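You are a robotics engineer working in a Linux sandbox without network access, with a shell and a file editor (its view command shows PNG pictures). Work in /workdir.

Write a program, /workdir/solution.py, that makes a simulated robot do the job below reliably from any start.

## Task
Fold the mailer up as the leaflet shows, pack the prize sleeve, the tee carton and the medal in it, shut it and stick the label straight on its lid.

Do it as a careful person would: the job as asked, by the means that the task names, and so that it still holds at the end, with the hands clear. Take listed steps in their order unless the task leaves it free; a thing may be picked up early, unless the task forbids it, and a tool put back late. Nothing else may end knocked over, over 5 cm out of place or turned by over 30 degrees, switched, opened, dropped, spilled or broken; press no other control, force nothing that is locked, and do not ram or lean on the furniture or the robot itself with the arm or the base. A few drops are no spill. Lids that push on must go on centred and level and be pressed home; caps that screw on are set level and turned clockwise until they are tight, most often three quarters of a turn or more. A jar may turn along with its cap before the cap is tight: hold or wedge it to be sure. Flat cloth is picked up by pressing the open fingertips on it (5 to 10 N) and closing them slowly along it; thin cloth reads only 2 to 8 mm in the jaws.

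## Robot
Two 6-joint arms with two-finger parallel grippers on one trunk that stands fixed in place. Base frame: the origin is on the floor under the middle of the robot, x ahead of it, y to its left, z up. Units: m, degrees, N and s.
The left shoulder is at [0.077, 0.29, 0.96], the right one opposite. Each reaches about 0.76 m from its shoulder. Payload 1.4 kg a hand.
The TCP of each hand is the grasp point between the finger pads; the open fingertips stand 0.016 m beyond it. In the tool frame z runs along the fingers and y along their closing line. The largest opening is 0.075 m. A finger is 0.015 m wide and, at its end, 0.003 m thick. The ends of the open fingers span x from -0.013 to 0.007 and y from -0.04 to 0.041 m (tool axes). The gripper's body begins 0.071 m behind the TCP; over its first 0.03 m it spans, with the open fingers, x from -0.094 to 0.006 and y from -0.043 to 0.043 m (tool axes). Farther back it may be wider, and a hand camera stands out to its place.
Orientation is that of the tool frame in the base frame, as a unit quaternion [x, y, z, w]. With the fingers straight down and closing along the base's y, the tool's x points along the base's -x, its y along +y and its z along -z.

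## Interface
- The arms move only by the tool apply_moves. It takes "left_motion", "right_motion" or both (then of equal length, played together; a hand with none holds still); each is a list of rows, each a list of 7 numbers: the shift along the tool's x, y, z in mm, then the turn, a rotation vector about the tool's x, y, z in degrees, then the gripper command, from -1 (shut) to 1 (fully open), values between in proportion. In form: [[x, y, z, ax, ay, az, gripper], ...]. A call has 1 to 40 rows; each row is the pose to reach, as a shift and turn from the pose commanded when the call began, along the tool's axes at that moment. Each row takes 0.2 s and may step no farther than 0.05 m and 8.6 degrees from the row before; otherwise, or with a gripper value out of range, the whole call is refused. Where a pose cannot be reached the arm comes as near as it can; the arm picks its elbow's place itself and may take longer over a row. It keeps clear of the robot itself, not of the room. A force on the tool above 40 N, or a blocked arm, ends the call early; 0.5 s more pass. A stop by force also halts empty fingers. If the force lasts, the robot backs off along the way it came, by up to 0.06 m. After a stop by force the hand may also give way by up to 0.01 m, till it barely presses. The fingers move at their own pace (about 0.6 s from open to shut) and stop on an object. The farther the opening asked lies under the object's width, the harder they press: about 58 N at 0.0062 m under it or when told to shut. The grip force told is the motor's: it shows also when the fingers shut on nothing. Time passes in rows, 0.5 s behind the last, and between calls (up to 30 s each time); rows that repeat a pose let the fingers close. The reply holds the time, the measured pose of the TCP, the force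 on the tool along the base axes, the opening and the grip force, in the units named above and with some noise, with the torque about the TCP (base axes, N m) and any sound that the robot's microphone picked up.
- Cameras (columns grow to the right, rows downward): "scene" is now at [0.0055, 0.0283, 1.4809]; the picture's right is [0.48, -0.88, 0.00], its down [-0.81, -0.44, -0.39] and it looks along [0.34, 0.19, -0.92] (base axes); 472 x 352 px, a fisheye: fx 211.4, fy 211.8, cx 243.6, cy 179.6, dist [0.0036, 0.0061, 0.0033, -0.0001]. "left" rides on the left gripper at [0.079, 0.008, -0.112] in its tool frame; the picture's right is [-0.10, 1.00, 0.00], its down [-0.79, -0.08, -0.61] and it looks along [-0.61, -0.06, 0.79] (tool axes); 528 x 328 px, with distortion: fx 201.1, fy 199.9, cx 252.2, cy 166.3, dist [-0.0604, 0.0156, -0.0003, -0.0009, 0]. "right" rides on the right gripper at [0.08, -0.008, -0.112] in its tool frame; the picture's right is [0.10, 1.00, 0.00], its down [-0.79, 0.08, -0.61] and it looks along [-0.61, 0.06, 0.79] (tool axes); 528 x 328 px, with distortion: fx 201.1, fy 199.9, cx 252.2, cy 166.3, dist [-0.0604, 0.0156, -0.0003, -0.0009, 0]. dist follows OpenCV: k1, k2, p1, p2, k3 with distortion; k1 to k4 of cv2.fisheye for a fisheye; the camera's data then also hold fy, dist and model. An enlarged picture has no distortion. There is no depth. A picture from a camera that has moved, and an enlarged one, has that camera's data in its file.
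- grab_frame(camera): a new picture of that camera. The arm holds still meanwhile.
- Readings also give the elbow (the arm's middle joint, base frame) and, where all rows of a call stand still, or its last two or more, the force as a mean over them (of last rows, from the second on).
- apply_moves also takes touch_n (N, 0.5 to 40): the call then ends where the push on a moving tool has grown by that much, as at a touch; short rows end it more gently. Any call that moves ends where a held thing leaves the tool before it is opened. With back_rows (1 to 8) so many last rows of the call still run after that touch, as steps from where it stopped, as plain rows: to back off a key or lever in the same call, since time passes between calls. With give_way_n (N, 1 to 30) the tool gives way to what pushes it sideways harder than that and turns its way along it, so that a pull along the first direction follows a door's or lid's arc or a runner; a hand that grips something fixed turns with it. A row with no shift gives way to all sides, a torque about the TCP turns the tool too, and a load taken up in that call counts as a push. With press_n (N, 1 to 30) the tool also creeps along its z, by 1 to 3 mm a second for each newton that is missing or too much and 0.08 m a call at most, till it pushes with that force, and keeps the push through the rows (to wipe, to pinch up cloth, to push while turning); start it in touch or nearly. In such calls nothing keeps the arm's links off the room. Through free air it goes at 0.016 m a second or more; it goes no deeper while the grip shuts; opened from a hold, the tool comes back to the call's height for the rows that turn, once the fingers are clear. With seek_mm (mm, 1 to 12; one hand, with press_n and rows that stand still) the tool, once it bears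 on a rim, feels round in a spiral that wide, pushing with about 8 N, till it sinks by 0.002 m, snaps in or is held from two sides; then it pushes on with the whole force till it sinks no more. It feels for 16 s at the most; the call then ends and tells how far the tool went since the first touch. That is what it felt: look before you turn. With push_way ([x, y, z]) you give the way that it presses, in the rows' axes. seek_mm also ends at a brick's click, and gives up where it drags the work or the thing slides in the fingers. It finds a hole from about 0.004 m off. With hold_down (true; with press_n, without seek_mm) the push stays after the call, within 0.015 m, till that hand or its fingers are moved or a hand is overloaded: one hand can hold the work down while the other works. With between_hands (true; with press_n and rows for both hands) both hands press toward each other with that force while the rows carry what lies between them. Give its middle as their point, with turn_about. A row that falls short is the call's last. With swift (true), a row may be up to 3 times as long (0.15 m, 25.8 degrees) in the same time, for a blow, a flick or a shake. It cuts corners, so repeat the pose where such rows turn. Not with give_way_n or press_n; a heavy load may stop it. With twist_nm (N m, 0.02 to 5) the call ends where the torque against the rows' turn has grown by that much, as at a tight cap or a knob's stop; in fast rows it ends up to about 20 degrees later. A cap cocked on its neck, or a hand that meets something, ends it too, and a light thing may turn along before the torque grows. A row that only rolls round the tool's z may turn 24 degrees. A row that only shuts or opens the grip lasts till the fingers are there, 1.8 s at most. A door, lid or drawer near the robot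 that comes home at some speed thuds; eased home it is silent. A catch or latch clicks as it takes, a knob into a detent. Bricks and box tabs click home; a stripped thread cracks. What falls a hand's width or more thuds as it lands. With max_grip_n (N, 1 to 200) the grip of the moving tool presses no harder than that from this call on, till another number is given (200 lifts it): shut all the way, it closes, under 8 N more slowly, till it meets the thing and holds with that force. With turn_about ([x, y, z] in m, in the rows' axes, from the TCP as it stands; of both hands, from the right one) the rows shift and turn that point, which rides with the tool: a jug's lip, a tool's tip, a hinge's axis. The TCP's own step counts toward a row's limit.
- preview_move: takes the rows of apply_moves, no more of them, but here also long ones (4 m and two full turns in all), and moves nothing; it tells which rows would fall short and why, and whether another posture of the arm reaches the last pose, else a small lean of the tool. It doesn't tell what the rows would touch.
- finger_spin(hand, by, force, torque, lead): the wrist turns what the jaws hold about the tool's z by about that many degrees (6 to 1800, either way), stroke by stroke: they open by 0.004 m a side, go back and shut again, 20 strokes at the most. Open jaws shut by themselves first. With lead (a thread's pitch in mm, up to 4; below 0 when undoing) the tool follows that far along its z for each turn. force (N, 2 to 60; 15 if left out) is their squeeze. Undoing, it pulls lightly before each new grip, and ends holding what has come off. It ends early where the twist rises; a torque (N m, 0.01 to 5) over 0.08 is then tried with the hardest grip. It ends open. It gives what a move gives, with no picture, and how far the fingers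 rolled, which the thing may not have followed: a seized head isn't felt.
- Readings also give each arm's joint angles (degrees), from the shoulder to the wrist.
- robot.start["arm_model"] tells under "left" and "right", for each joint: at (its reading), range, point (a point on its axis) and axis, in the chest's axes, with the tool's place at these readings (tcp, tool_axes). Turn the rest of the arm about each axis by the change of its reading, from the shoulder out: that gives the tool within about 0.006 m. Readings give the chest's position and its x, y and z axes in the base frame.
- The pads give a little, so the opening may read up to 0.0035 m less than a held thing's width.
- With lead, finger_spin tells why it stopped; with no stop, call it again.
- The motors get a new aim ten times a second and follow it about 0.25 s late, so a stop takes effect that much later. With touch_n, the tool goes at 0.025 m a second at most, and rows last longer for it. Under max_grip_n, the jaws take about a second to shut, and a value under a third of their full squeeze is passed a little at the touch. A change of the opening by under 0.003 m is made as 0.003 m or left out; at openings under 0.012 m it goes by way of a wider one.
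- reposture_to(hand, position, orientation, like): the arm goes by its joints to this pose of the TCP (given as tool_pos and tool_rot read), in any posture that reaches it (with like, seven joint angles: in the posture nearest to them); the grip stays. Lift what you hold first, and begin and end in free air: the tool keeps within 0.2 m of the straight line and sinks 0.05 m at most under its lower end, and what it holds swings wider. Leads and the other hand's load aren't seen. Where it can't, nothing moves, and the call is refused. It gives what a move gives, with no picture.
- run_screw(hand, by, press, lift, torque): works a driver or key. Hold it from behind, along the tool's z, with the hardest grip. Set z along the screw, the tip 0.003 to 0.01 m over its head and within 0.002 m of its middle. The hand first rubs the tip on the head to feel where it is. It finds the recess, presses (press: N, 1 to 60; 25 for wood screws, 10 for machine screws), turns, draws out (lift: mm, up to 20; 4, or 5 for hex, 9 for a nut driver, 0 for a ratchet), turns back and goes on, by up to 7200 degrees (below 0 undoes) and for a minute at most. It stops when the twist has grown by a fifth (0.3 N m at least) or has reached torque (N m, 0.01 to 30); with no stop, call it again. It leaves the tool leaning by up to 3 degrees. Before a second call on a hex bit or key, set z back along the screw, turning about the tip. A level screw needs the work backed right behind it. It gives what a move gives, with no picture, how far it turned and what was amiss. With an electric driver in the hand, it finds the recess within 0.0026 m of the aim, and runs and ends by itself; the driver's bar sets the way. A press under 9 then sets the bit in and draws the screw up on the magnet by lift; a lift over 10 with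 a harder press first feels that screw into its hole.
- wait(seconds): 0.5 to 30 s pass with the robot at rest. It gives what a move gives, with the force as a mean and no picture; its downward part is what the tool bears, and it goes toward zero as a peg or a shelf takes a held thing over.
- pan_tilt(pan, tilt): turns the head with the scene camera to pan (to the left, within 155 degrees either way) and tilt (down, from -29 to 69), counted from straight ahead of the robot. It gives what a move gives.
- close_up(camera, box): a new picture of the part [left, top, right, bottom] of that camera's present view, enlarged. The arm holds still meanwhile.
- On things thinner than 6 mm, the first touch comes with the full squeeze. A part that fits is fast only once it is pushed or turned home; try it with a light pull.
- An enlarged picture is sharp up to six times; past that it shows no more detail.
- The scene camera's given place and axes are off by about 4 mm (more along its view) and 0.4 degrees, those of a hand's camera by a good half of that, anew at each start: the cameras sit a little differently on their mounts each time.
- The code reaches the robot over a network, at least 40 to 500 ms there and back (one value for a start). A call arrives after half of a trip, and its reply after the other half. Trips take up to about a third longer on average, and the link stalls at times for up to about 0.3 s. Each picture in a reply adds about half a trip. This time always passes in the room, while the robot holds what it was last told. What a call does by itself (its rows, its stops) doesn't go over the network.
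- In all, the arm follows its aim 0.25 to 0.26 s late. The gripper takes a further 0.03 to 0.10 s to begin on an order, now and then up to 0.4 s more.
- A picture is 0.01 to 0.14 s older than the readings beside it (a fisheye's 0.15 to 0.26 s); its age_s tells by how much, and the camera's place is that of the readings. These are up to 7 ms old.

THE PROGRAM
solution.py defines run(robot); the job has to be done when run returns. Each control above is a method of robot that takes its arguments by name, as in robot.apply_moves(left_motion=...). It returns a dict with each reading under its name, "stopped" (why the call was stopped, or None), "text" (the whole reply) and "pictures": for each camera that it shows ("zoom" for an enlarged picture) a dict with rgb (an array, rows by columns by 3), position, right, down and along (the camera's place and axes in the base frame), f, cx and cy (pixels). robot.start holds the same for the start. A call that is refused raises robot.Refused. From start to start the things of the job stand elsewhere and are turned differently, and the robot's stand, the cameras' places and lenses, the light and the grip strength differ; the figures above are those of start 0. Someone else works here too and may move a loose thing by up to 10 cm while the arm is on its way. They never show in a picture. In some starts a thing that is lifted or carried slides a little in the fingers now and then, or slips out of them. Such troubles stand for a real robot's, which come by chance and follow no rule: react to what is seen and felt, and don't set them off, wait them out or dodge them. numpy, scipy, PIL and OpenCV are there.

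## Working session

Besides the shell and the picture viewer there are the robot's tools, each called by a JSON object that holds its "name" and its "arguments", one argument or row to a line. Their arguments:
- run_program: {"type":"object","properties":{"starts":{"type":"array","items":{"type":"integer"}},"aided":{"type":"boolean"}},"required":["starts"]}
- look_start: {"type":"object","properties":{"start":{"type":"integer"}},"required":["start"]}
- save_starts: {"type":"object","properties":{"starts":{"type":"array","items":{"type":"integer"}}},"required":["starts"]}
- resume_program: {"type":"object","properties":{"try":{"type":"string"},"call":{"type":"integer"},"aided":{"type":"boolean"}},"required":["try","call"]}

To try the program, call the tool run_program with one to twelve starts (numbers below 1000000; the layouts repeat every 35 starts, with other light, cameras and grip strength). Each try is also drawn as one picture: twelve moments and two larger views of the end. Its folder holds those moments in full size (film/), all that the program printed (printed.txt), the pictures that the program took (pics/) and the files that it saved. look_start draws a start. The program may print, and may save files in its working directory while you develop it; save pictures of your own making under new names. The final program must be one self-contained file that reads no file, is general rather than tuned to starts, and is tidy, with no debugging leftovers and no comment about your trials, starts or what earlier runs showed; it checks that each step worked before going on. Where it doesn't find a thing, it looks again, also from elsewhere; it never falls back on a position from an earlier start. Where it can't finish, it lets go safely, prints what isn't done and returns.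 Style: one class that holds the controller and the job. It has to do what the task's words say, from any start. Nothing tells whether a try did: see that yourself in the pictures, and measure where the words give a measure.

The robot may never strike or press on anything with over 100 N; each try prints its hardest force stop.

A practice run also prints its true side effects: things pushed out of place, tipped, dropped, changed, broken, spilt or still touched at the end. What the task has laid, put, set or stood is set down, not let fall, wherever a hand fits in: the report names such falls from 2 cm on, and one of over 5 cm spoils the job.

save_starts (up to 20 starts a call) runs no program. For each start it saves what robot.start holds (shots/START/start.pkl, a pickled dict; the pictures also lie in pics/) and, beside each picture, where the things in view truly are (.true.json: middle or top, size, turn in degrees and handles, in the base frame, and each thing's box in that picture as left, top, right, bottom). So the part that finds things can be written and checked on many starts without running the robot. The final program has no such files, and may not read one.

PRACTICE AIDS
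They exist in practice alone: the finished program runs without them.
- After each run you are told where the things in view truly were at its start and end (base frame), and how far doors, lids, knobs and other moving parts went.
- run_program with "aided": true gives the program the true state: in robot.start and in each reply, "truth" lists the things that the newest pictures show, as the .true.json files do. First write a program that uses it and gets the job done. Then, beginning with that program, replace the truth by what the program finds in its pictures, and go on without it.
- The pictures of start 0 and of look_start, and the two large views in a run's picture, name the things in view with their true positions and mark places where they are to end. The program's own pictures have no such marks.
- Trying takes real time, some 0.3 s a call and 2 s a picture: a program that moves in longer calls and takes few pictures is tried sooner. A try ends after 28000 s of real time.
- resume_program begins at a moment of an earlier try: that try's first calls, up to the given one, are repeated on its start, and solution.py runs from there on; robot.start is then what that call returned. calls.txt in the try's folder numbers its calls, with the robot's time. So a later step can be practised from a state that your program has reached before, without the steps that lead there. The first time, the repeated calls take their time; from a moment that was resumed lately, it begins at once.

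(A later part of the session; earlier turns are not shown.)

```bash
cd /workdir; for d in $(ls -d runs/* | tail -6); do echo $d; grep -v ' cam ' $d/log.txt | cut -c1-200; done; cut -c1-170 $d/log.txt | sed 's/array//g' | grep cam
```

```text
runs/069_start0
[6 6s] [484.7 -35.  128.4] 0.7803203661327232 {'name': 'mailer', 'centre': [0.488, -0.029, 0.741], 'size': [0.166, 0.098, 0.003], 'yaw': 128.0, 'tilt': 0, 'foot_top_z': [0.74, 0.743]}
[31 53s] [484.9 -34.9 128.4] 0.8009153318077803 [ 0.4 -0.1 -0.5 -0.7  1.5  1.5  0.8  0.8  6.3  9.2 -6.3 -7.2 -2.2 -0.2 -1.   0.8 -0.9  1.2  0.1 -0.1 -0. ]
[38 70s] feel left [-2.3 -3.6 -2.1]
[58 108s] [485.5 -35.4 128.3] 0.8032036613272311 [-0.2  0.5  0.6 -0.3 -0.3 -0.2  0.3  0.6  4.8 10.7 -1.9 -4.7 -0.3  0.  -1.5  2.6 -0.8 -3.1  0.  -0.1  0. ]
[62 116s] settle right [-2.   0.6  2. ] -> [-0.8 -0.8 -2.9]
[67 127s] feel right [ 0.7 -0.7  0.6]
[71 137s] settle left [-2.1 -0.7 -4.7] -> [-3.7 -0.  -7. ]
[78 146s] settle right [-2.3 -1.1 -1.5] -> [ 0.   0.3 -1. ]
[82 150s] real 316.4838831424713
runs/069_start10
[6 6s] [489.4  66.2 135.6] 0.6956521739130435 {'name': 'mailer', 'centre': [0.491, 0.071, 0.741], 'size': [0.166, 0.098, 0.003], 'yaw': 135.0, 'tilt': 0, 'foot_top_z': [0.74, 0.743]}
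[31 49s] [488.9  65.8 135.6] 0.816933638443936 [-1.2 -0.1 -0.4  2.3 -2.5 -0.4  0.8  0.5  6.3 10.6  5.7 -6.5 -2.9  0.3 -0.9  5.3  1.2 -2.5 -0.1 -0.2 -0. ]
[38 66s] feel left [-1.4 -2.6 -1.1]
[58 105s] [490.   65.6 135.5] 0.8242009132420092 [ 0.   0.5 -0.5  0.1 -1.6 -4.7  0.6  1.2  5.1  7.  -0.4 -7.3 -3.7  0.1 -1.5  0.1 -1.5  0.  -0.  -0.  -0.1]
[62 114s] settle right [0.3 2.5 2.4] -> [0.5 0.7 2.3]
[67 125s] feel right [-0.8 -3.  -0.7]
[77 139s] settle right [-0.8 -0.9  2.9] -> [ 1.4 -0.3  0.5]
[81 143s] settle right [ 2.4 -0.8  3.9] -> [ 0.4  0.  -0.1]
[82 143s] real 307.0358760356903
runs/069_start17
[6 8s] [471.   68.8  16.3] 0.8264840182648402 {'name': 'mailer', 'centre': [0.467, 0.063, 0.741], 'size': [0.166, 0.098, 0.003], 'yaw': 16.0, 'tilt': 0, 'foot_top_z': [0.74, 0.743]}
[31 50s] [471.   68.8  16.3] 0.8378995433789954 [ 0.5 -0.3  0.4 -3.4  1.7 -4.3  0.9  0.6  7.6 13.3 -6.9  3.   0.5 -0.5 -1.1  1.1 -1.6  0.6  0.3 -0.2  0.1]
[38 65s] feel left [-0.5 -1.5 -0.4]
[58 108s] [471.8  68.3  16.3] 0.8375286041189931 [-0.9 -0.7  1.4 -4.4 -2.2 -3.7  1.4 -0.1  3.9 16.9 -7.9 11.  -0.9  0.7 -1.3 -1.5  1.7 -3.2 -0.1 -0.4 -0.1]
[65 128s] feel right [-2.5 -3.6 -2.2]
[74 138s] settle right [ 1.6 -0.8  0.6] -> [-0.3 -0.  -0.4]
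[78 142s] real 302.1391792297363
runs/069_start19
[6 8s] [ 333.   186.2 -114.1] 0.821917808219178 {'name': 'mailer', 'centre': [0.334, 0.191, 0.741], 'size': [0.166, 0.098, 0.003], 'yaw': -114.0, 'tilt': 0, 'foot_top_z': [0.74, 0.743]}
[31 56s] [ 333.   186.  -114.1] 0.8443935926773455 [  0.7  -0.4   0.3  -3.7   2.    0.    0.9   0.7   5.1  10.6 -13.   -6.2   1.2  -0.3  -0.8   1.5  -1.6  -2.6  -0.2  -0.1   0. ]
[38 71s] feel left [-0.5 -0.7 -0.3]
[58 113s] [ 333.4  185.9 -114.1] 0.8466819221967964 [ 0.5  0.5 -0.1 -0.9  1.7 -1.6  0.6  1.   5.3 16.1 -3.  -0.5  1.8  0.3 -1.3  2.6 -0.5 -5.8  0.1 -0.1 -0. ]
[63 126s] settle right [11.9 18.2 18.1] -> [10.5 16.8 17. ]
[68 141s] feel right [-3.9 -6.5 -3.7]
[71 146s] settle left [-1.5 -1.6  0. ] -> [ 0.6 -0.4 -0.8]
[76 152s] settle left [1.6 4.3 3.1] -> [-0.1 -0.7 -1. ]
[81 159s] settle right [-16.2  -2.1 -12.9] -> [ 0.5  0.  -0.2]
[86 166s] settle right [ 4.4 -2.2  5.2] -> [-1.4  0.3 -3.3]
[87 166s] real 375.87171173095703
runs/069_start20
[6 7s] [301.8  -8.2 -59.6] 0.728310502283105 {'name': 'mailer', 'centre': [0.311, -0.004, 0.741], 'size': [0.166, 0.098, 0.003], 'yaw': -60.0, 'tilt': 0, 'foot_top_z': [0.74, 0.743]}
[31 47s] [302.   -8.2 -59.6] 0.7345537757437071 [  0.    1.1  -0.2  -0.6  -1.2   3.3   0.5   0.4   5.1  10.9 -10.4  -0.3   0.6   0.1  -1.4  -1.4  -3.   -0.9   0.1  -0.   -0. ]
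[37 61s] feel left [-1.1 -2.  -1.2]
[57 97s] [302.2  -8.4 -59.6] 0.7397260273972602 [  0.4  -0.1  -0.3  -2.6   1.7   0.4   0.9   0.7   5.2  15.5 -21.   -0.8  -1.    0.2  -1.1  -0.4  -3.6  -3.7  -0.3  -0.3   0.1]
[64 112s] feel right [-0.3 -0.7 -0.2]
[69 119s]   ! right hand out of reach, approached as far as the arm can: row 5 (row 5: the arm would meet the robot's body; short by 0.023 m and 4.0 degrees)
[70 120s]   ! right hand out of reach, approached as far as the arm can: row 1 (row 1: the arm would meet the robot's body; short by 0.038 m and 6.0 degrees)
[71 121s]   ! right hand out of reach, approached as far as the arm can: row 1 (row 1: the arm would meet the robot's body; short by 0.039 m and 7.0 degrees)
[72 121s]   ! right hand out of reach, approached as far as the arm can: row 1 (row 1: the arm would meet the robot's body; short by 0.039 m and 7.0 degrees)
[72 121s] settle right [ 27.  -47.3  35.7] -> [ 26.5 -47.3  35.8]
[74 122s]   ! right hand out of reach, approached as far as the arm can: row 1 (row 1: the arm would meet the robot's body; short by 0.03 m and 5.0 degrees)
[77 126s] settle right [-100.6  -13.2    6.8] -> [2.4 0.5 0.9]
[78 126s] real 280.53603768348694
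runs/069_start3
[6 8s] [353.4 -40.1 -67.8] 0.8009153318077803 {'name': 'mailer', 'centre': [0.353, -0.045, 0.741], 'size': [0.166, 0.098, 0.003], 'yaw': -68.0, 'tilt': 0, 'foot_top_z': [0.74, 0.743]}
[31 54s] [353.4 -40.2 -67.8] 0.817351598173516 [-0.  -0.1  0.4  4.  -1.6  2.2  0.7  0.4  4.9  7.1 18.4 10.  -2.5  0.4 -1.1 -0.2 -0.7  2.2 -0.3  0.2 -0. ]
[38 72s] feel left [-1.8 -3.1 -1.6]
[58 116s] [354.2 -40.7 -67.8] 0.8146453089244852 [-0.3 -0.5 -0.   3.8 -1.8 -0.4  0.8  0.6  6.3 10.7 15.6  4.4 -3.3 -0.5 -0.9 -1.1 -1.3  4.7  0.4 -0.2  0. ]
[64 131s] feel right [ 0.2 -1.   0.6]
[70 140s] settle left [-2.9  1.2 -1.7] -> [1.4 0.  0.6]
[72 142s]   ! right hand out of reach, approached as far as the arm can: row 4 (row 4: the arm would meet the robot's body; short by 0.027 m and 4.0 degrees)
[73 143s]   ! right hand out of reach, approached as far as the arm can: row 1 (row 1: the arm would meet the robot's body; short by 0.02 m and 8.0 degrees)
[74 144s]   ! right hand out of reach, approached as far as the arm can: row 1 (row 1: the arm would meet the robot's body; short by 0.019 m and 8.0 degrees)
[75 145s]   ! right hand out of reach, approached as far as the arm can: row 1 (row 1: the arm would meet the robot's body; short by 0.02 m and 8.0 degrees)
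[75 145s] settle right [-13.8 -43.3  13.1] -> [-13.8 -42.9  12.9]
[77 146s]   ! right hand out of reach, approached as far as the arm can: row 1 (row 1: the arm would meet the robot's body; short by 0.035 m and 7.0 degrees)
[78 147s]   ! right hand out of reach, approached as far as the arm can: row 1 (row 1: the arm would meet the robot's body; short by 0.042 m and 4.0 degrees)
[79 148s]   ! right hand out of reach, approached as far as the arm can: row 1 (row 1: the arm would meet the robot's body; short by 0.043 m and 3.0 degrees)
[80 149s]   ! right hand out of reach, approached as far as the arm can: row 1 (row 1: the arm would meet the robot's body; short by 0.043 m and 3.0 degrees)
[80 149s] settle right [-145.   -54.8   18.5] -> [-143.1  -54.    18.9]
[81 149s] real 316.599160194397
[6 8s] cam [ 0.2 -2.3 -3.8  0.1 -0.1  0. ] sd [1.4 2.  1.5] 0.82 lag [([0.1, 2.1, 1.4]), ([-0.2, -1.4,  1.1])]
[13 17s] cam [ 7.8 11.8  7.9 -0.   4.5  2.1] sd [0.6 0.9 0.8] 0.72 lag [([ 0.3,  1.6, -0.8]), ([-0.2, -1.4,  1.1])]
[15 20s] cam [ 5.8  1.3 -4.  -0.6 -0.  -0.2] sd [0.6 0.7 0.9] 0.83 lag [([ 0.6,  1.6, -0.1]), ([-0.2, -1.4,  1.1])]
[17 25s] cam [ 3.9 -1.7  0.9  0.9  0.1 -0.3] sd [0.7 0.5 1. ] 0.89 lag [([-0.4, -0. , -0.2]), ([-0.2, -1.4,  1.1])]
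[19 29s] cam [ 0.1  2.4 -8.3  0.4 -1.   0.3] sd [0.9 1.5 0.5] 0.79 lag [([-0.4,  0. ,  1.5]), ([-0.4, -1.5,  1. ])]
[21 34s] cam [-1.3  1.9 -1.4 -0.   0.2 -0.5] sd [0.9 1.8 0.7] 0.78 lag [([ 0.9,  1. , -1.1]), ([-0.3, -1.5,  1. ])]
[23 37s] cam [ 3.2 -0.5  1.1  0.   0.3 -0.7] sd [1.  0.8 0.8] 0.84 lag [([-1.7,  1.3,  1.9]), ([-0.4, -1.5,  1. ])]
[25 41s] cam [ 1.5 -1.7  1.6 -0.1  0.1 -0.1] sd [0.5 0.8 0.7] 0.86 lag [([ 0.1, -2.3,  1.3]), ([-0.3, -1.5,  1. ])]
[27 45s] cam [-0.2  1.3 -0.7  0.3  0.2  0.1] sd [0.6 1.2 1. ] 0.82 lag [([-0.8,  2.8,  0.9]), ([-0.4, -1.5,  1. ])]
[29 49s] cam [-0.7 -0.3  1.   0.1 -0.4  0.1] sd [0.7 0.8 0.6] 0.81 lag [([-0.6, -0.7, -0.3]), ([-0.3, -1.5,  1. ])]
[40 81s] cam [ 6.6  0.2  1.8 -0.1  2.5  0.6] sd [0.8 1.2 1. ] 0.74 lag [([-0.2,  0.8, -0.8]), ([-1.6,  0.8,  1.1])]
[42 84s] cam [-1.1  6.9 -0.6  0.1 -0.1 -0.4] sd [0.5 0.7 1. ] 0.85 lag [([-0.2,  0.8, -0.8]), ([ 0.3, -0.1, -2.6])]
[44 88s] cam [ 3.8 -2.5 -0.7 -0.4 -0.5 -0.4] sd [1.1 1.  2. ] 0.8 lag [([-0.3,  0.8, -0.8]), ([ 0.1, -0.2,  0.2])]
[46 92s] cam [-2.4  0.7 -4.3 -0.4  0.7 -0. ] sd [0.8 1.4 0.7] 0.8 lag [([-0.3,  0.8, -0.8]), ([ 0.2, -0.4, -0.9])]
[48 94s] cam [-0.8 -1.4  2.1  0.3  0.1  0. ] sd [0.7 1.1 0.6] 0.87 lag [([-0.3,  0.8, -0.8]), ([-2.1,  1.2,  0.3])]
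[50 100s] cam [ 1.3 -1.5  0.4 -0.2  0.1  0.3] sd [0.7 0.8 0.6] 0.83 lag [([-0.3,  0.8, -0.8]), ([ 1.3,  1.9, -0.1])]
[52 103s] cam [ 2.3  1.4 -0.9 -0.1  0.1 -0.3] sd [0.6 1.3 1.1] 0.77 lag [([-0.3,  0.8, -0.8]), ([ 1.2,  0.1, -0.7])]
[54 108s] cam [ 2.   0.2  1.9 -0.3  0.   0.3] sd [0.5 0.8 0.7] 0.81 lag [([-0.3,  0.8, -0.8]), ([0.2, 0.6, 1.1])]
[56 111s] cam [ 0.5 -2.3 -0.1 -0.1 -0.2 -0.6] sd [0.5 0.8 0.4] 0.87 lag [([-0.3,  0.8, -0.8]), ([ 0.1, -0.9, -1.9])]
```

```bash
cd /workdir && wc -l src/* dev/*.py && cat src/a_base.py
```

```text
   253 src/a_base.py
   143 src/b_vision.py
    38 src/c_poses.py
   215 src/d_control.py
    68 src/e_calib.py
    27 src/f_look.py
    14 src/x1.py
    40 src/z_dev.py
    14 dev/bodyfit.py
    30 dev/cal12.py
    29 dev/cam.py
    36 dev/dry.py
    23 dev/dry2.py
    22 dev/e1.py
    26 dev/e10.py
    10 dev/e11.py
     6 dev/e12.py
    10 dev/e13.py
    37 dev/e14.py
    32 dev/e15.py
    18 dev/e16.py
    26 dev/e17.py
    19 dev/e18.py
    29 dev/e19.py
    14 dev/e2.py
    13 dev/e20.py
    28 dev/e21.py
    32 dev/e22.py
    29 dev/e23.py
    20 dev/e24.py
    21 dev/e25.py
    22 dev/e26.py
    23 dev/e27.py
    23 dev/e28.py
    13 dev/e29.py
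    22 dev/e3.py
    15 dev/e30.py
    16 dev/e31.py
    21 dev/e32.py
    26 dev/e33.py
    10 dev/e34.py
     3 dev/e35.py
     5 dev/e36.py
     5 dev/e37.py
     9 dev/e38.py
     3 dev/e39.py
    18 dev/e4.py
     9 dev/e40.py
     5 dev/e41.py
     6 dev/e42.py
     9 dev/e43.py
     9 dev/e43d.py
     6 dev/e44.py
     5 dev/e45.py
    18 dev/e46.py
    16 dev/e5.py
    22 dev/e6.py
    20 dev/e7.py
    27 dev/e8.py
    25 dev/e9.py
    24 dev/fitarm.py
    51 dev/fitarm2.py
    39 dev/fitarm3.py
    10 dev/fitarm4.py
    18 dev/kfit.py
    17 dev/kin.py
    36 dev/kin2.py
    10 dev/ks.py
    19 dev/lagfit.py
    22 dev/lay.py
    12 dev/lay2.py
    86 dev/lib0.py
    84 dev/lib1.py
   330 dev/lib2.py
     7 dev/mkcal.py
    67 dev/model.py
    14 dev/mont.py
     7 dev/o1.py
    66 dev/pnp.py
    20 dev/q1.py
    10 dev/q2.py
    11 dev/t_kin.py
  2693 total
"""Fold up the mailer, pack the three prizes, shut the lid and stick the label on it.

Lengths are in mm and angles in degrees; world axes are the base's, with z counted from the table top.
A place is (x, y, yaw) on the table. Hand poses are given in the frame of a place as the right hand needs
them, and are mirrored in x for the left hand.
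"""
import re
from collections import namedtuple

import cv2
import numpy as np
from scipy.ndimage import map_coordinates
from scipy.spatial import cKDTree
from scipy.spatial.transform import Rotation

HANDS = ('left', 'right')
SIDE = {'left': -1, 'right': 1}
OTHER = {'left': 'right', 'right': 'left'}
X, Y, Z = np.eye(3)
TABLE = 740 * Z


# ---------------------------------------------------------------- geometry

def sin(angle):
    return np.sin(np.radians(angle))


def cos(angle):
    return np.cos(np.radians(angle))


def atan(y, x):
    return np.degrees(np.arctan2(y, x))


def norm(vectors):
    return np.linalg.norm(vectors, axis=-1)


def wrap(angle, period=360):
    return (angle + period / 2) % period - period / 2


def turn(axis, angle):
    """Rotation matrix about a unit axis; an array of angles gives a stack of them."""
    skew = np.array([[0, -axis[2], axis[1]], [axis[2], 0, -axis[0]], [-axis[1], axis[0], 0]])
    angle = np.asarray(angle)[..., None, None]
    return np.eye(3) + sin(angle) * skew + (1 - cos(angle)) * (skew @ skew)


def matrix_of(vector):
    return Rotation.from_rotvec(np.radians(vector)).as_matrix()


def vector_of(matrix):
    return np.degrees(Rotation.from_matrix(matrix).as_rotvec())


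def to_world(place, points):
    return np.asarray(points) @ turn(Z, place[2]).T + (place[0], place[1], 0)


def to_local(place, points):
    return (np.asarray(points) - (place[0], place[1], 0)) @ turn(Z, place[2])


def through(keys, step):
    """Values that lead from the first key through the others, no more than a step apart."""
    keys = np.array(keys, float)
    return [value for a, b in zip(keys, keys[1:]) for value in np.linspace(a, b, int(np.max(abs(b - a)) / step) + 2)[1:]]


# ---------------------------------------------------------------- the arms

JOINT_RANGE = np.array([[-148, -88, 20, -88, 2, -118], [173, 118, 162, 88, 178, 118]])
STIFFNESS = np.radians([80, 80, 80, 10, 10, 10]) * 1000  # N mm a degree
LINK_WEIGHTS = 9.81 * np.array([1.2, 0.9, 0.45, 0.4, 0.7])
CAMERA_MOUNT = np.array([80, 0, -112])
ARM_ERRORS = 15  # the entries of the error model that concern the fingers; the rest concern the camera
ERROR_MEAN = np.r_[[0] * 6, 0.08, 0.12, 0.6, 1.1, [0] * 11]
ERROR_SPREAD = np.r_[[2] * 6, 0.06, 0.08, 0.6, 0.8, 7, 7, 4, 0.4, 0.8, [3] * 3, [0.3] * 3]


def forward(hand, q):
    """TCP, tool axes, and a point on and the direction of each joint's axis."""
    s = SIDE[hand]
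    pivots = np.array([(60, 220), (80, 220), (80, 484), (325, 544), (399, 544), (399, 544), (565.3, 500)])
    pivots = np.insert(pivots, 1, -300 * s, axis=1)
    axes, tool = np.array([Z * s, Y, Y, Y, -Z * s, X * s]), turn(Y, 90)
    for i, angle in enumerate(q - np.array([0, 0, 90, 0, 90, 0])):
        rot = turn(axes[i], angle)
        pivots[i:], axes[i:], tool = (pivots[i:] - pivots[i]) @ rot.T + pivots[i], axes[i:] @ rot.T, rot @ tool
    return pivots[6], tool, pivots[:6], axes


def wrist_of(tcp, tool):
    return tcp - 44 * tool[..., 0] - 166.3 * tool[..., 2]


def inverse(hand, tcp, tool):
    """Joint angles for a tool pose, or a stack of them; a pose too far off gives an elbow out of range."""
    s, upper, fore = SIDE[hand], 264, np.hypot(245, 60)
    wrist = wrist_of(tcp, tool) - (60, -300 * s, 220)
    azimuth = atan(wrist[..., 1], wrist[..., 0])
    local = turn(Z, -azimuth) @ tool
    yaw = np.degrees(np.arcsin(np.clip(local[..., 1, 2], -1, 1)))
    pitch = atan(-local[..., 2, 2], local[..., 0, 2])
    out, up = norm(wrist[..., :2]) - 20 - 74 * cos(pitch), wrist[..., 2] + 74 * sin(pitch)
    stretch = (out ** 2 + up ** 2 - upper ** 2 - fore ** 2) / (2 * upper * fore)
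    bend = np.degrees(np.arccos(np.clip(stretch, -1, 1))) - 100 * np.maximum(stretch - 1, 0)
    shoulder = atan(out, up) - atan(fore * sin(bend), upper + fore * cos(bend))
    elbow = bend + atan(60, 245)
    rest = turn(Z, -yaw) @ turn(Y, -pitch) @ local
    return np.stack([s * azimuth, shoulder, elbow, wrap(pitch - shoulder - elbow + 90), 90 - s * yaw,
                     s * atan(rest[..., 2, 1], rest[..., 1, 1])], -1)


def reach_margin(hand, tcp, tool):
    """Degrees left to the nearest joint limit, or the like for the room between hand and trunk."""
    q, wrist = inverse(hand, tcp, tool), wrist_of(tcp, tool)
    margin = np.minimum(q - JOINT_RANGE[0], JOINT_RANGE[1] - q).min(-1)
    for point in (wrist, wrist + 90 * tool[..., 2]):
        margin = np.minimum(margin, 0.4 * (norm(np.maximum(abs(point) - (0, 80, 80), 0)) - 210))
    return margin


def error_basis(hand, q):
    """True less read tool pose (shift, turn) for a unit of each joint offset, sag, base and camera error."""
    tcp, tool, pivots, axes = forward(hand, q)

    def twist(axis, point):
        return np.r_[np.radians(np.cross(axis, tcp - point)), axis]

    centres = np.vstack([(pivots[1:4] + pivots[2:5]) / 2, pivots[4] + np.outer([10, 70], tool[:, 2])])
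    joints = [twist(axis, pivot) for axis, pivot in zip(axes, pivots)]
    sag = [joints[i] * (LINK_WEIGHTS[i - 1:] @ np.cross(Z, centres[i - 1:] - pivots[i]) @ axes[i]) / 1000
           for i in range(1, 5)]
    base = [*np.eye(6)[:3], twist(X, pivots[1]), twist(Y, pivots[1])]
    camera = [np.r_[axis, 0, 0, 0] for axis in tool.T] + [twist(axis, tcp + tool @ CAMERA_MOUNT) for axis in tool.T]
    return np.array(joints + sag + base + camera).T


def hand_spheres(width):
    """Centres (tool axes) and radii of balls that make up a hand."""
    fingers = [(x, s * (width / 2 + r / 2), 16 - back, r) for s in (-1, 1)
               for back, r in ((5, 7), (20, 9), (40, 13), (64, 18)) for x in (7 - r / 2, r / 2 - 13 - 0.7 * back)]
    body = [(x, y, -90, 26) for x in (-74, -44, -14) for y in (-22, 22)] + [(-44, 0, z, 40) for z in (-130, -166, -200)]
    balls = np.array(fingers + body + [(18, 0, -126, 15), (44, 0, -126, 15), (84, 0, -118, 30)])
    return balls[:, :3], balls[:, 3]


# ---------------------------------------------------------------- the things

CARD = 2.7
EAR = [(80, 52), (88, 54.5), (124, 55.5), (124, 88), (99.5, 102.5), (80, 104)]
FLAP = [(66.5, 200.6), (66.5, 228), (64.5, 238), (59.5, 245), (52, 250), (43, 251.5)]
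FRONT = [(0, -96), (7, -98.5), (10.5, -106), (80, -106), (80, -104), (80, -52), (80, -49)]
BACK = [(80, 49), (80, 52), (80, 104), (80, 106.3), (72, 106.3)]
LID = [(72, 106.3), (72, 108), (72, 194), (72, 200.6), (66.5, 200.6)]


def both_halves(half):
    return half + [(-x, y) for x, y in half[::-1] if x]


# name: parent, a point on the crease, outline in the flat blank; those from 'outer' on are there twice
PANELS = {
    'floor': (None, None, both_halves([(83.3, -49), (83.3, 49)])),
    'front': ('floor', -49 * Y, both_halves(FRONT)),
    'back': ('floor', 49 * Y, both_halves(BACK)),
    'lid': ('back', 106.3 * Y, both_halves(LID)),
    'flap': ('lid', 200.6 * Y, both_halves(FLAP)),
    'outer': ('floor', 83.3 * X, [(83.3, -50.3), (140.3, -50.3), (140.3, 50.3), (83.3, 50.3)]),
    'top': ('outer', 140.3 * X, [(140.3, -46.3), (147.2, -46.3), (147.2, 46.3), (140.3, 46.3)]),
    'inner': ('top', 147.2 * X, [(147.2, -46.3), (201, -43.3), (201, 43.3), (147.2, 46.3)]),
    'front ear': ('front', 80 * X, [(x, -y) for x, y in EAR[::-1]]),
    'back ear': ('back', 80 * X, EAR),
    'wing': ('lid', 72 * X, [(72, 108), (90, 115), (103, 126), (119, 148), (119, 177), (72, 194)]),
}
MIDDLE_PANELS = list(PANELS)[:5]
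SIZES = {'sleeve': (43, 88, 43), 'tee carton': (40, 76, 18), 'medal': (50, 50, 18), 'block': (84, 80, 64)}
ITEMS = ('sleeve', 'tee carton', 'medal')
LABEL = np.array(both_halves([(28, -36), (28, 36)]))
BLOCK_BEHIND_LABEL = 27 * Y


def crease(panel, hand):
    """Name of a panel's fold angle on that hand's side."""
    return panel if panel in MIDDLE_PANELS else f'{hand} {panel}'


def panel_frame(panel, folds):
    """Rotation and shift that take a panel from the flat blank to where these fold angles put it."""
    parent, hinge, _ = PANELS[panel]
    if parent is None:
        return np.eye(3), CARD / 2 * Z
    rot, shift = panel_frame(parent, folds)
    own = turn(np.array([hinge[1], -hinge[0], 0]) / norm(hinge), folds.get(panel, 0))
    return rot @ own, shift + rot @ (hinge - own @ hinge)


def on_panel(panel, folds, point):
    rot, shift = panel_frame(panel, folds)
    return rot @ point + shift


def panel_faces(panel):
    """The two printed faces of a flat panel and the faces of its cut edges, all wound anticlockwise."""
    outline = np.insert(np.array(PANELS[panel][2], float), 2, 0, axis=1)
    hinges = [hinge for name, (parent, hinge, _) in PANELS.items() if parent and panel in (name, parent)]
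    up = CARD / 2 * Z
    faces = [(outline + up, 1), (outline[::-1] - up, 1)]
    for a, b in zip(outline, np.roll(outline, -1, 0)):
        if not any(np.allclose(abs(np.array([a, b]) @ hinge), hinge @ hinge) for hinge in hinges):
            faces.append((np.array([a - up, b - up, b + up, a + up]), 0))
    return faces


FACES = {panel: panel_faces(panel) for panel in PANELS}


def mailer_solids(place, folds):
    """Each panel's faces (corners, whether printed) in the world."""
    solids = []
    for hand in HANDS:
        own = {panel: folds.get(crease(panel, hand), 0) for panel in PANELS}
        axes = turn(Z, place[2]) * (SIDE[hand], 1, 1)
        for panel in PANELS:
            if hand == 'right' or panel not in MIDDLE_PANELS:
                rot, shift = panel_frame(panel, own)
                rot, shift = (axes @ rot).T, axes @ shift + (place[0], place[1], 0)
                solids.append([(face[::SIDE[hand]] @ rot + shift, printed) for face, printed in FACES[panel]])
    return solids


def cuboid_solids(place, size, base=0):
    low = to_world(place, [(x * size[0] / 2, y * size[1] / 2, base) for x, y in both_halves([(1, -1), (1, 1)])])
    high = low + size[2] * Z
    return [[(high, 1)] + [(np.array([low[i - 1], low[i], high[i], high[i - 1]]), 1) for i in range(4)]]


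def outline_points(solids, pitch=12):
    """Points along the rim of each solid's first face, and along a rim half that size."""
    rims = [np.array(through([*solid[0][0], solid[0][0][0]], pitch)) for solid in solids]
    return np.vstack(rims + [(rim[::2] + rim.mean(0)) / 2 for rim in rims])


def cuboid_distance(place, size, points):
    beyond = abs(to_local(place, points)) - (size[0] / 2, size[1] / 2, size[2])
    return norm(np.maximum(beyond, 0)) + np.minimum(beyond.max(-1), 0)
```

```bash
cd /workdir && cat src/b_vision.py src/c_poses.py
```

```text
# ---------------------------------------------------------------- seeing

View = namedtuple('View', 'rgb seen eye corner pitch focal')  # a picture laid out on the table top


def project(camera, points):
    offset = (np.asarray(points) + TABLE) / 1000 - camera['position']
    x, y, z = (offset @ camera[axis] for axis in ('right', 'down', 'along'))
    k = camera.get('dist', np.zeros(5))
    if camera.get('model') == 'fisheye':
        radius = np.hypot(x, y) + 1e-9
        angle = np.arctan2(radius, z)
        scale = angle * np.polyval([*k[::-1], 1], angle ** 2) / radius
        x, y = x * scale, y * scale
    else:
        x, y = x / np.maximum(z, 1e-3), y / np.maximum(z, 1e-3)
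        r2 = np.minimum(x * x + y * y, 4)
        scale = 1 + k[0] * r2 + k[1] * r2 ** 2 + np.clip(2 * (k[2] * y + k[3] * x), -0.1, 0.1)
        x, y = x * scale + k[3] * r2, y * scale + k[2] * r2
    return np.stack([camera['cx'] + camera['f'] * x, camera['cy'] + camera.get('fy', camera['f']) * y], -1)


def top_view(camera, centre, radius, pitch, spheres):
    """Resample a picture on the table top; what the robot's spheres hide counts as not seen."""
    count, eye = int(radius / pitch / 16 + 1) * 32, camera['position'] * 1000 - TABLE
    corner = np.asarray(centre[:2]) - count * pitch / 2
    steps = (np.arange(count) + 0.5) * pitch
    grid = np.stack([*np.meshgrid(corner[0] + steps, corner[1] + steps), np.zeros((count, count))], -1)
    pixels = np.clip(project(camera, grid), -10, 5000).astype(np.float32)
    rgb = cv2.remap(camera['rgb'].astype(np.float32), pixels[..., 0], pixels[..., 1], cv2.INTER_LINEAR)
    inside = ((pixels > 1) & (pixels < np.array(camera['rgb'].shape[1::-1]) - 2)).all(-1)
    rays, (centres, radii) = grid[2::4, 2::4] - eye, spheres
    tangent = norm(centres - eye) ** 2 - radii ** 2
    hidden = (rays / norm(rays)[..., None] @ (centres - eye)[tangent > 0].T > np.sqrt(tangent[tangent > 0])).any(-1)
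    return View(rgb, np.float32(inside & ~hidden.repeat(4, 0).repeat(4, 1)), eye, corner, pitch, camera['f'])


def shadow(eye, points):
    """Where the rays from the eye through the points meet the table."""
    points = np.asarray(points, float)
    return eye[:2] + (points[..., :2] - eye[:2]) * eye[2] / np.maximum(eye[2] - points[..., 2:], 10)


def shrink(image, factor):
    return cv2.resize(image, None, fx=1 / factor, fy=1 / factor, interpolation=cv2.INTER_AREA)


def colour_map(view, thing):
    """How much each pixel looks like the thing, from 0 to 1."""
    red, green, blue = np.moveaxis(cv2.GaussianBlur(view.rgb, (0, 0), 0.6), -1, 0) + 4

    def above(a, b, ratio, softness):
        return np.clip(np.log(a / b / ratio) / softness + 0.5, 0, 1)

    brown = (view.seen > 0) & (red > 1.15 * green) & (green > blue)
    table = [np.median(channel[brown]) if brown.any() else 100 for channel in (red, green, blue)]
    red, green, blue = red / table[0], green / table[1], blue / table[2]
    if thing == 'mailer':
        return above(green, red, 1.38, 0.45) * above(green, blue, 0.7, 0.1)
    if thing == 'sleeve':
        return above(blue, green, 1.6, 0.4) * above(red, green, 0.85, 0.1)
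    if thing == 'tee carton':
        return above(red, green, 1.3, 0.25) * above(red, blue, 1.3, 0.2)
    if thing == 'medal':
        return above(blue, red, 1.9, 0.5) * above(blue, green, 1.4, 0.1) * above(green, red, 1.2, 0.1)
    return above(blue, 1, 2.1, 0.3) * above(blue, red, 1.15, 0.1) * above(green, red, 0.95, 0.1)


def render(view, solids, coarse):
    """The share of each pixel, at a coarser pitch, that the solids' printed faces cover."""
    fine = 4
    canvas = np.zeros((len(view.seen) // coarse * fine,) * 2, np.uint8)
    for solid in sorted(solids, key=lambda faces: -norm(faces[0][0].mean(0) - view.eye)):
        for face, printed in solid:
            corners = (shadow(view.eye, face) - view.corner) * fine / coarse / view.pitch - 0.5
            if cv2.contourArea(corners.astype(np.float32), oriented=True) > 0:
                cv2.fillPoly(canvas, [np.round(corners * 16).astype(np.int32)], 255 * printed, shift=4)
    return shrink(canvas, fine) / np.float32(255)


def search(view, colour, solids_at, near, yaws, coarse):
    """The place, among these yaws and all shifts in view, at which a shape covers its colour best."""
    vote = shrink((2 * colour - 1) * view.seen, coarse)
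    half, found = len(vote) // 2, []
    for yaw in yaws:
        score = cv2.matchTemplate(np.pad(vote, half), render(view, solids_at((*near[:2], yaw)), coarse), cv2.TM_CCORR)
        _, best, _, shift = cv2.minMaxLoc(score)
        found.append((best, *(near[:2] + (np.array(shift) - half) * coarse * view.pitch), yaw))
    return np.array(max(found)[1:])


def sample(view, image, points):
    pixels = np.float32((points - view.corner) / view.pitch - 0.5)
    return map_coordinates(image, [pixels[..., 1], pixels[..., 0]], order=1)


def fit(view, colour, solids_for, guess, spread, reaches=(12, 7, 4, 2.5), start=None):
    """Refine a shape's parameters by the colour's edges, looked for ever nearer to the shape's own.

    Gives the parameters, their covariance, and the share of the shape's edges in view that were found.
    """
    def corners(parameters):
        return shadow(view.eye, np.vstack([face for solid in solids_for(parameters) for face, printed in solid if printed]))

    guess, prior = np.array(guess, float), np.diag(np.r_[spread, 0.7] ** -2)  # the last is the edges' common inset
    values = guess.copy() if start is None else np.array(start, float)
    ends = np.cumsum([0] + [len(face) for solid in solids_for(values) for face, printed in solid if printed])
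    following = np.concatenate([np.roll(np.arange(a, b), -1) for a, b in zip(ends, ends[1:])])
    for reach in reaches:
        now, shape = corners(values), render(view, solids_for(values), 1)
        sides = now[following] - now
        counts = np.minimum(norm(sides) // 4, 80).astype(int)
        edge = np.repeat(np.arange(len(now)), counts)
        along = np.concatenate([(np.arange(n) + 1) / (n + 1) for n in counts])[:, None]
        points, normals = now[edge] + sides[edge] * along, sides[edge, ::-1] * (1, -1) / norm(sides[edge])[:, None]
        shown = (sample(view, shape, points - normals * view.pitch) - sample(view, shape, points + normals * view.pitch) > 0.7) \
            & (sample(view, view.seen, points - 4 * normals) * sample(view, view.seen, points + 4 * normals) > 0.99)
        if shown.sum() < 12:
            return guess, np.linalg.inv(prior)[:-1, :-1], 0.0
        edge, along, points, normals = edge[shown], along[shown], points[shown], normals[shown]
        blur = 0.4 + 0.4 * (norm(points - view.eye[:2]) ** 2 / view.eye[2] + view.eye[2]) / view.focal
        offsets = (reach + 3 * blur[:, None]) * np.linspace(-1, 1, 61)

        def profile(shift):
            return sample(view, colour * view.seen, points[:, None] + (offsets + shift)[..., None] * normals[:, None])

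        inside = profile(-0.5 - blur[:, None])
        drop = inside - profile(0.5 + blur[:, None])
        strength = drop * (inside > 0.65) * (1 - 0.6 * np.linspace(-1, 1, 61) ** 2)
        best = np.arange(len(points)), strength.argmax(1)
        peak = np.maximum(drop - 0.6 * drop[best][:, None], 0) * (abs(offsets - offsets[best][:, None]) < 1 + 2 * blur[:, None])
        found, measured = strength[best] > 0.25, (peak * offsets).sum(1) / (peak.sum(1) + 1e-9)
        moves = np.array([corners(values + step) - now for step in 0.01 * np.eye(len(values))]) * 100
        slopes = np.vstack([((moves[:, edge] * (1 - along) + moves[:, following[edge]] * along) * normals).sum(-1), blur])
        change = np.zeros(len(slopes))
        for _ in range(6):
            weights = found / (1 + ((measured - change @ slopes) / (blur + reach / 5)) ** 2) / (1.5 * blur) ** 2
            covariance = np.linalg.inv(slopes * weights @ slopes.T + prior)
            change = covariance @ (slopes * weights @ measured - prior @ np.r_[values - guess, 0])
        values += change[:-1]
    return values, covariance[:-1, :-1], np.mean(found & (abs(measured - change @ slopes) < 1 + blur))


# ---------------------------------------------------------------- hand poses

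TIP = (0, 0, 16)
# The tool's point `tip` lies `at` a spot and pushes there with `force`.
Pose = namedtuple('Pose', 'at rot width tip force', defaults=(TIP, (0, 0, 0)))


def down(newtons):
    return -newtons * Z


def finger(side, width, x=0):
    """The end of one finger, in tool axes."""
    return x, side * width / 2, 16


def facing(camera, ahead=0, across=0):
    """Fingers down with the camera toward an azimuth, then their tips swung across the box and ahead."""
    return turn(X, ahead) @ turn(Y, across) @ turn(Z, camera) @ turn(X, 180)


def shifted(pose, by=(0, 0, 0), back=0, **changes):
    """The pose moved by an offset and drawn back along its fingers."""
    return pose._replace(at=np.add(pose.at, by) - back * pose.rot[:, 2], **changes)


def placed(hand, pose, place):
    """TCP, tool axes, opening, pushing point (tool axes) and force in the world; place may be a stack."""
    place, flip = np.asarray(place, float), np.array([1, SIDE[hand], 1])
    axes = turn(Z, place[..., 2]) * (SIDE[hand], 1, 1)
    tool, tip = axes @ pose.rot * flip, pose.tip * flip
    return place * (1, 1, 0) + axes @ pose.at - tool @ tip, tool, pose.width, tip, axes @ pose.force


ROBOT = (0, 0, -90)
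PARKED = Pose((450, 225, 220), facing(-90), 75)
```

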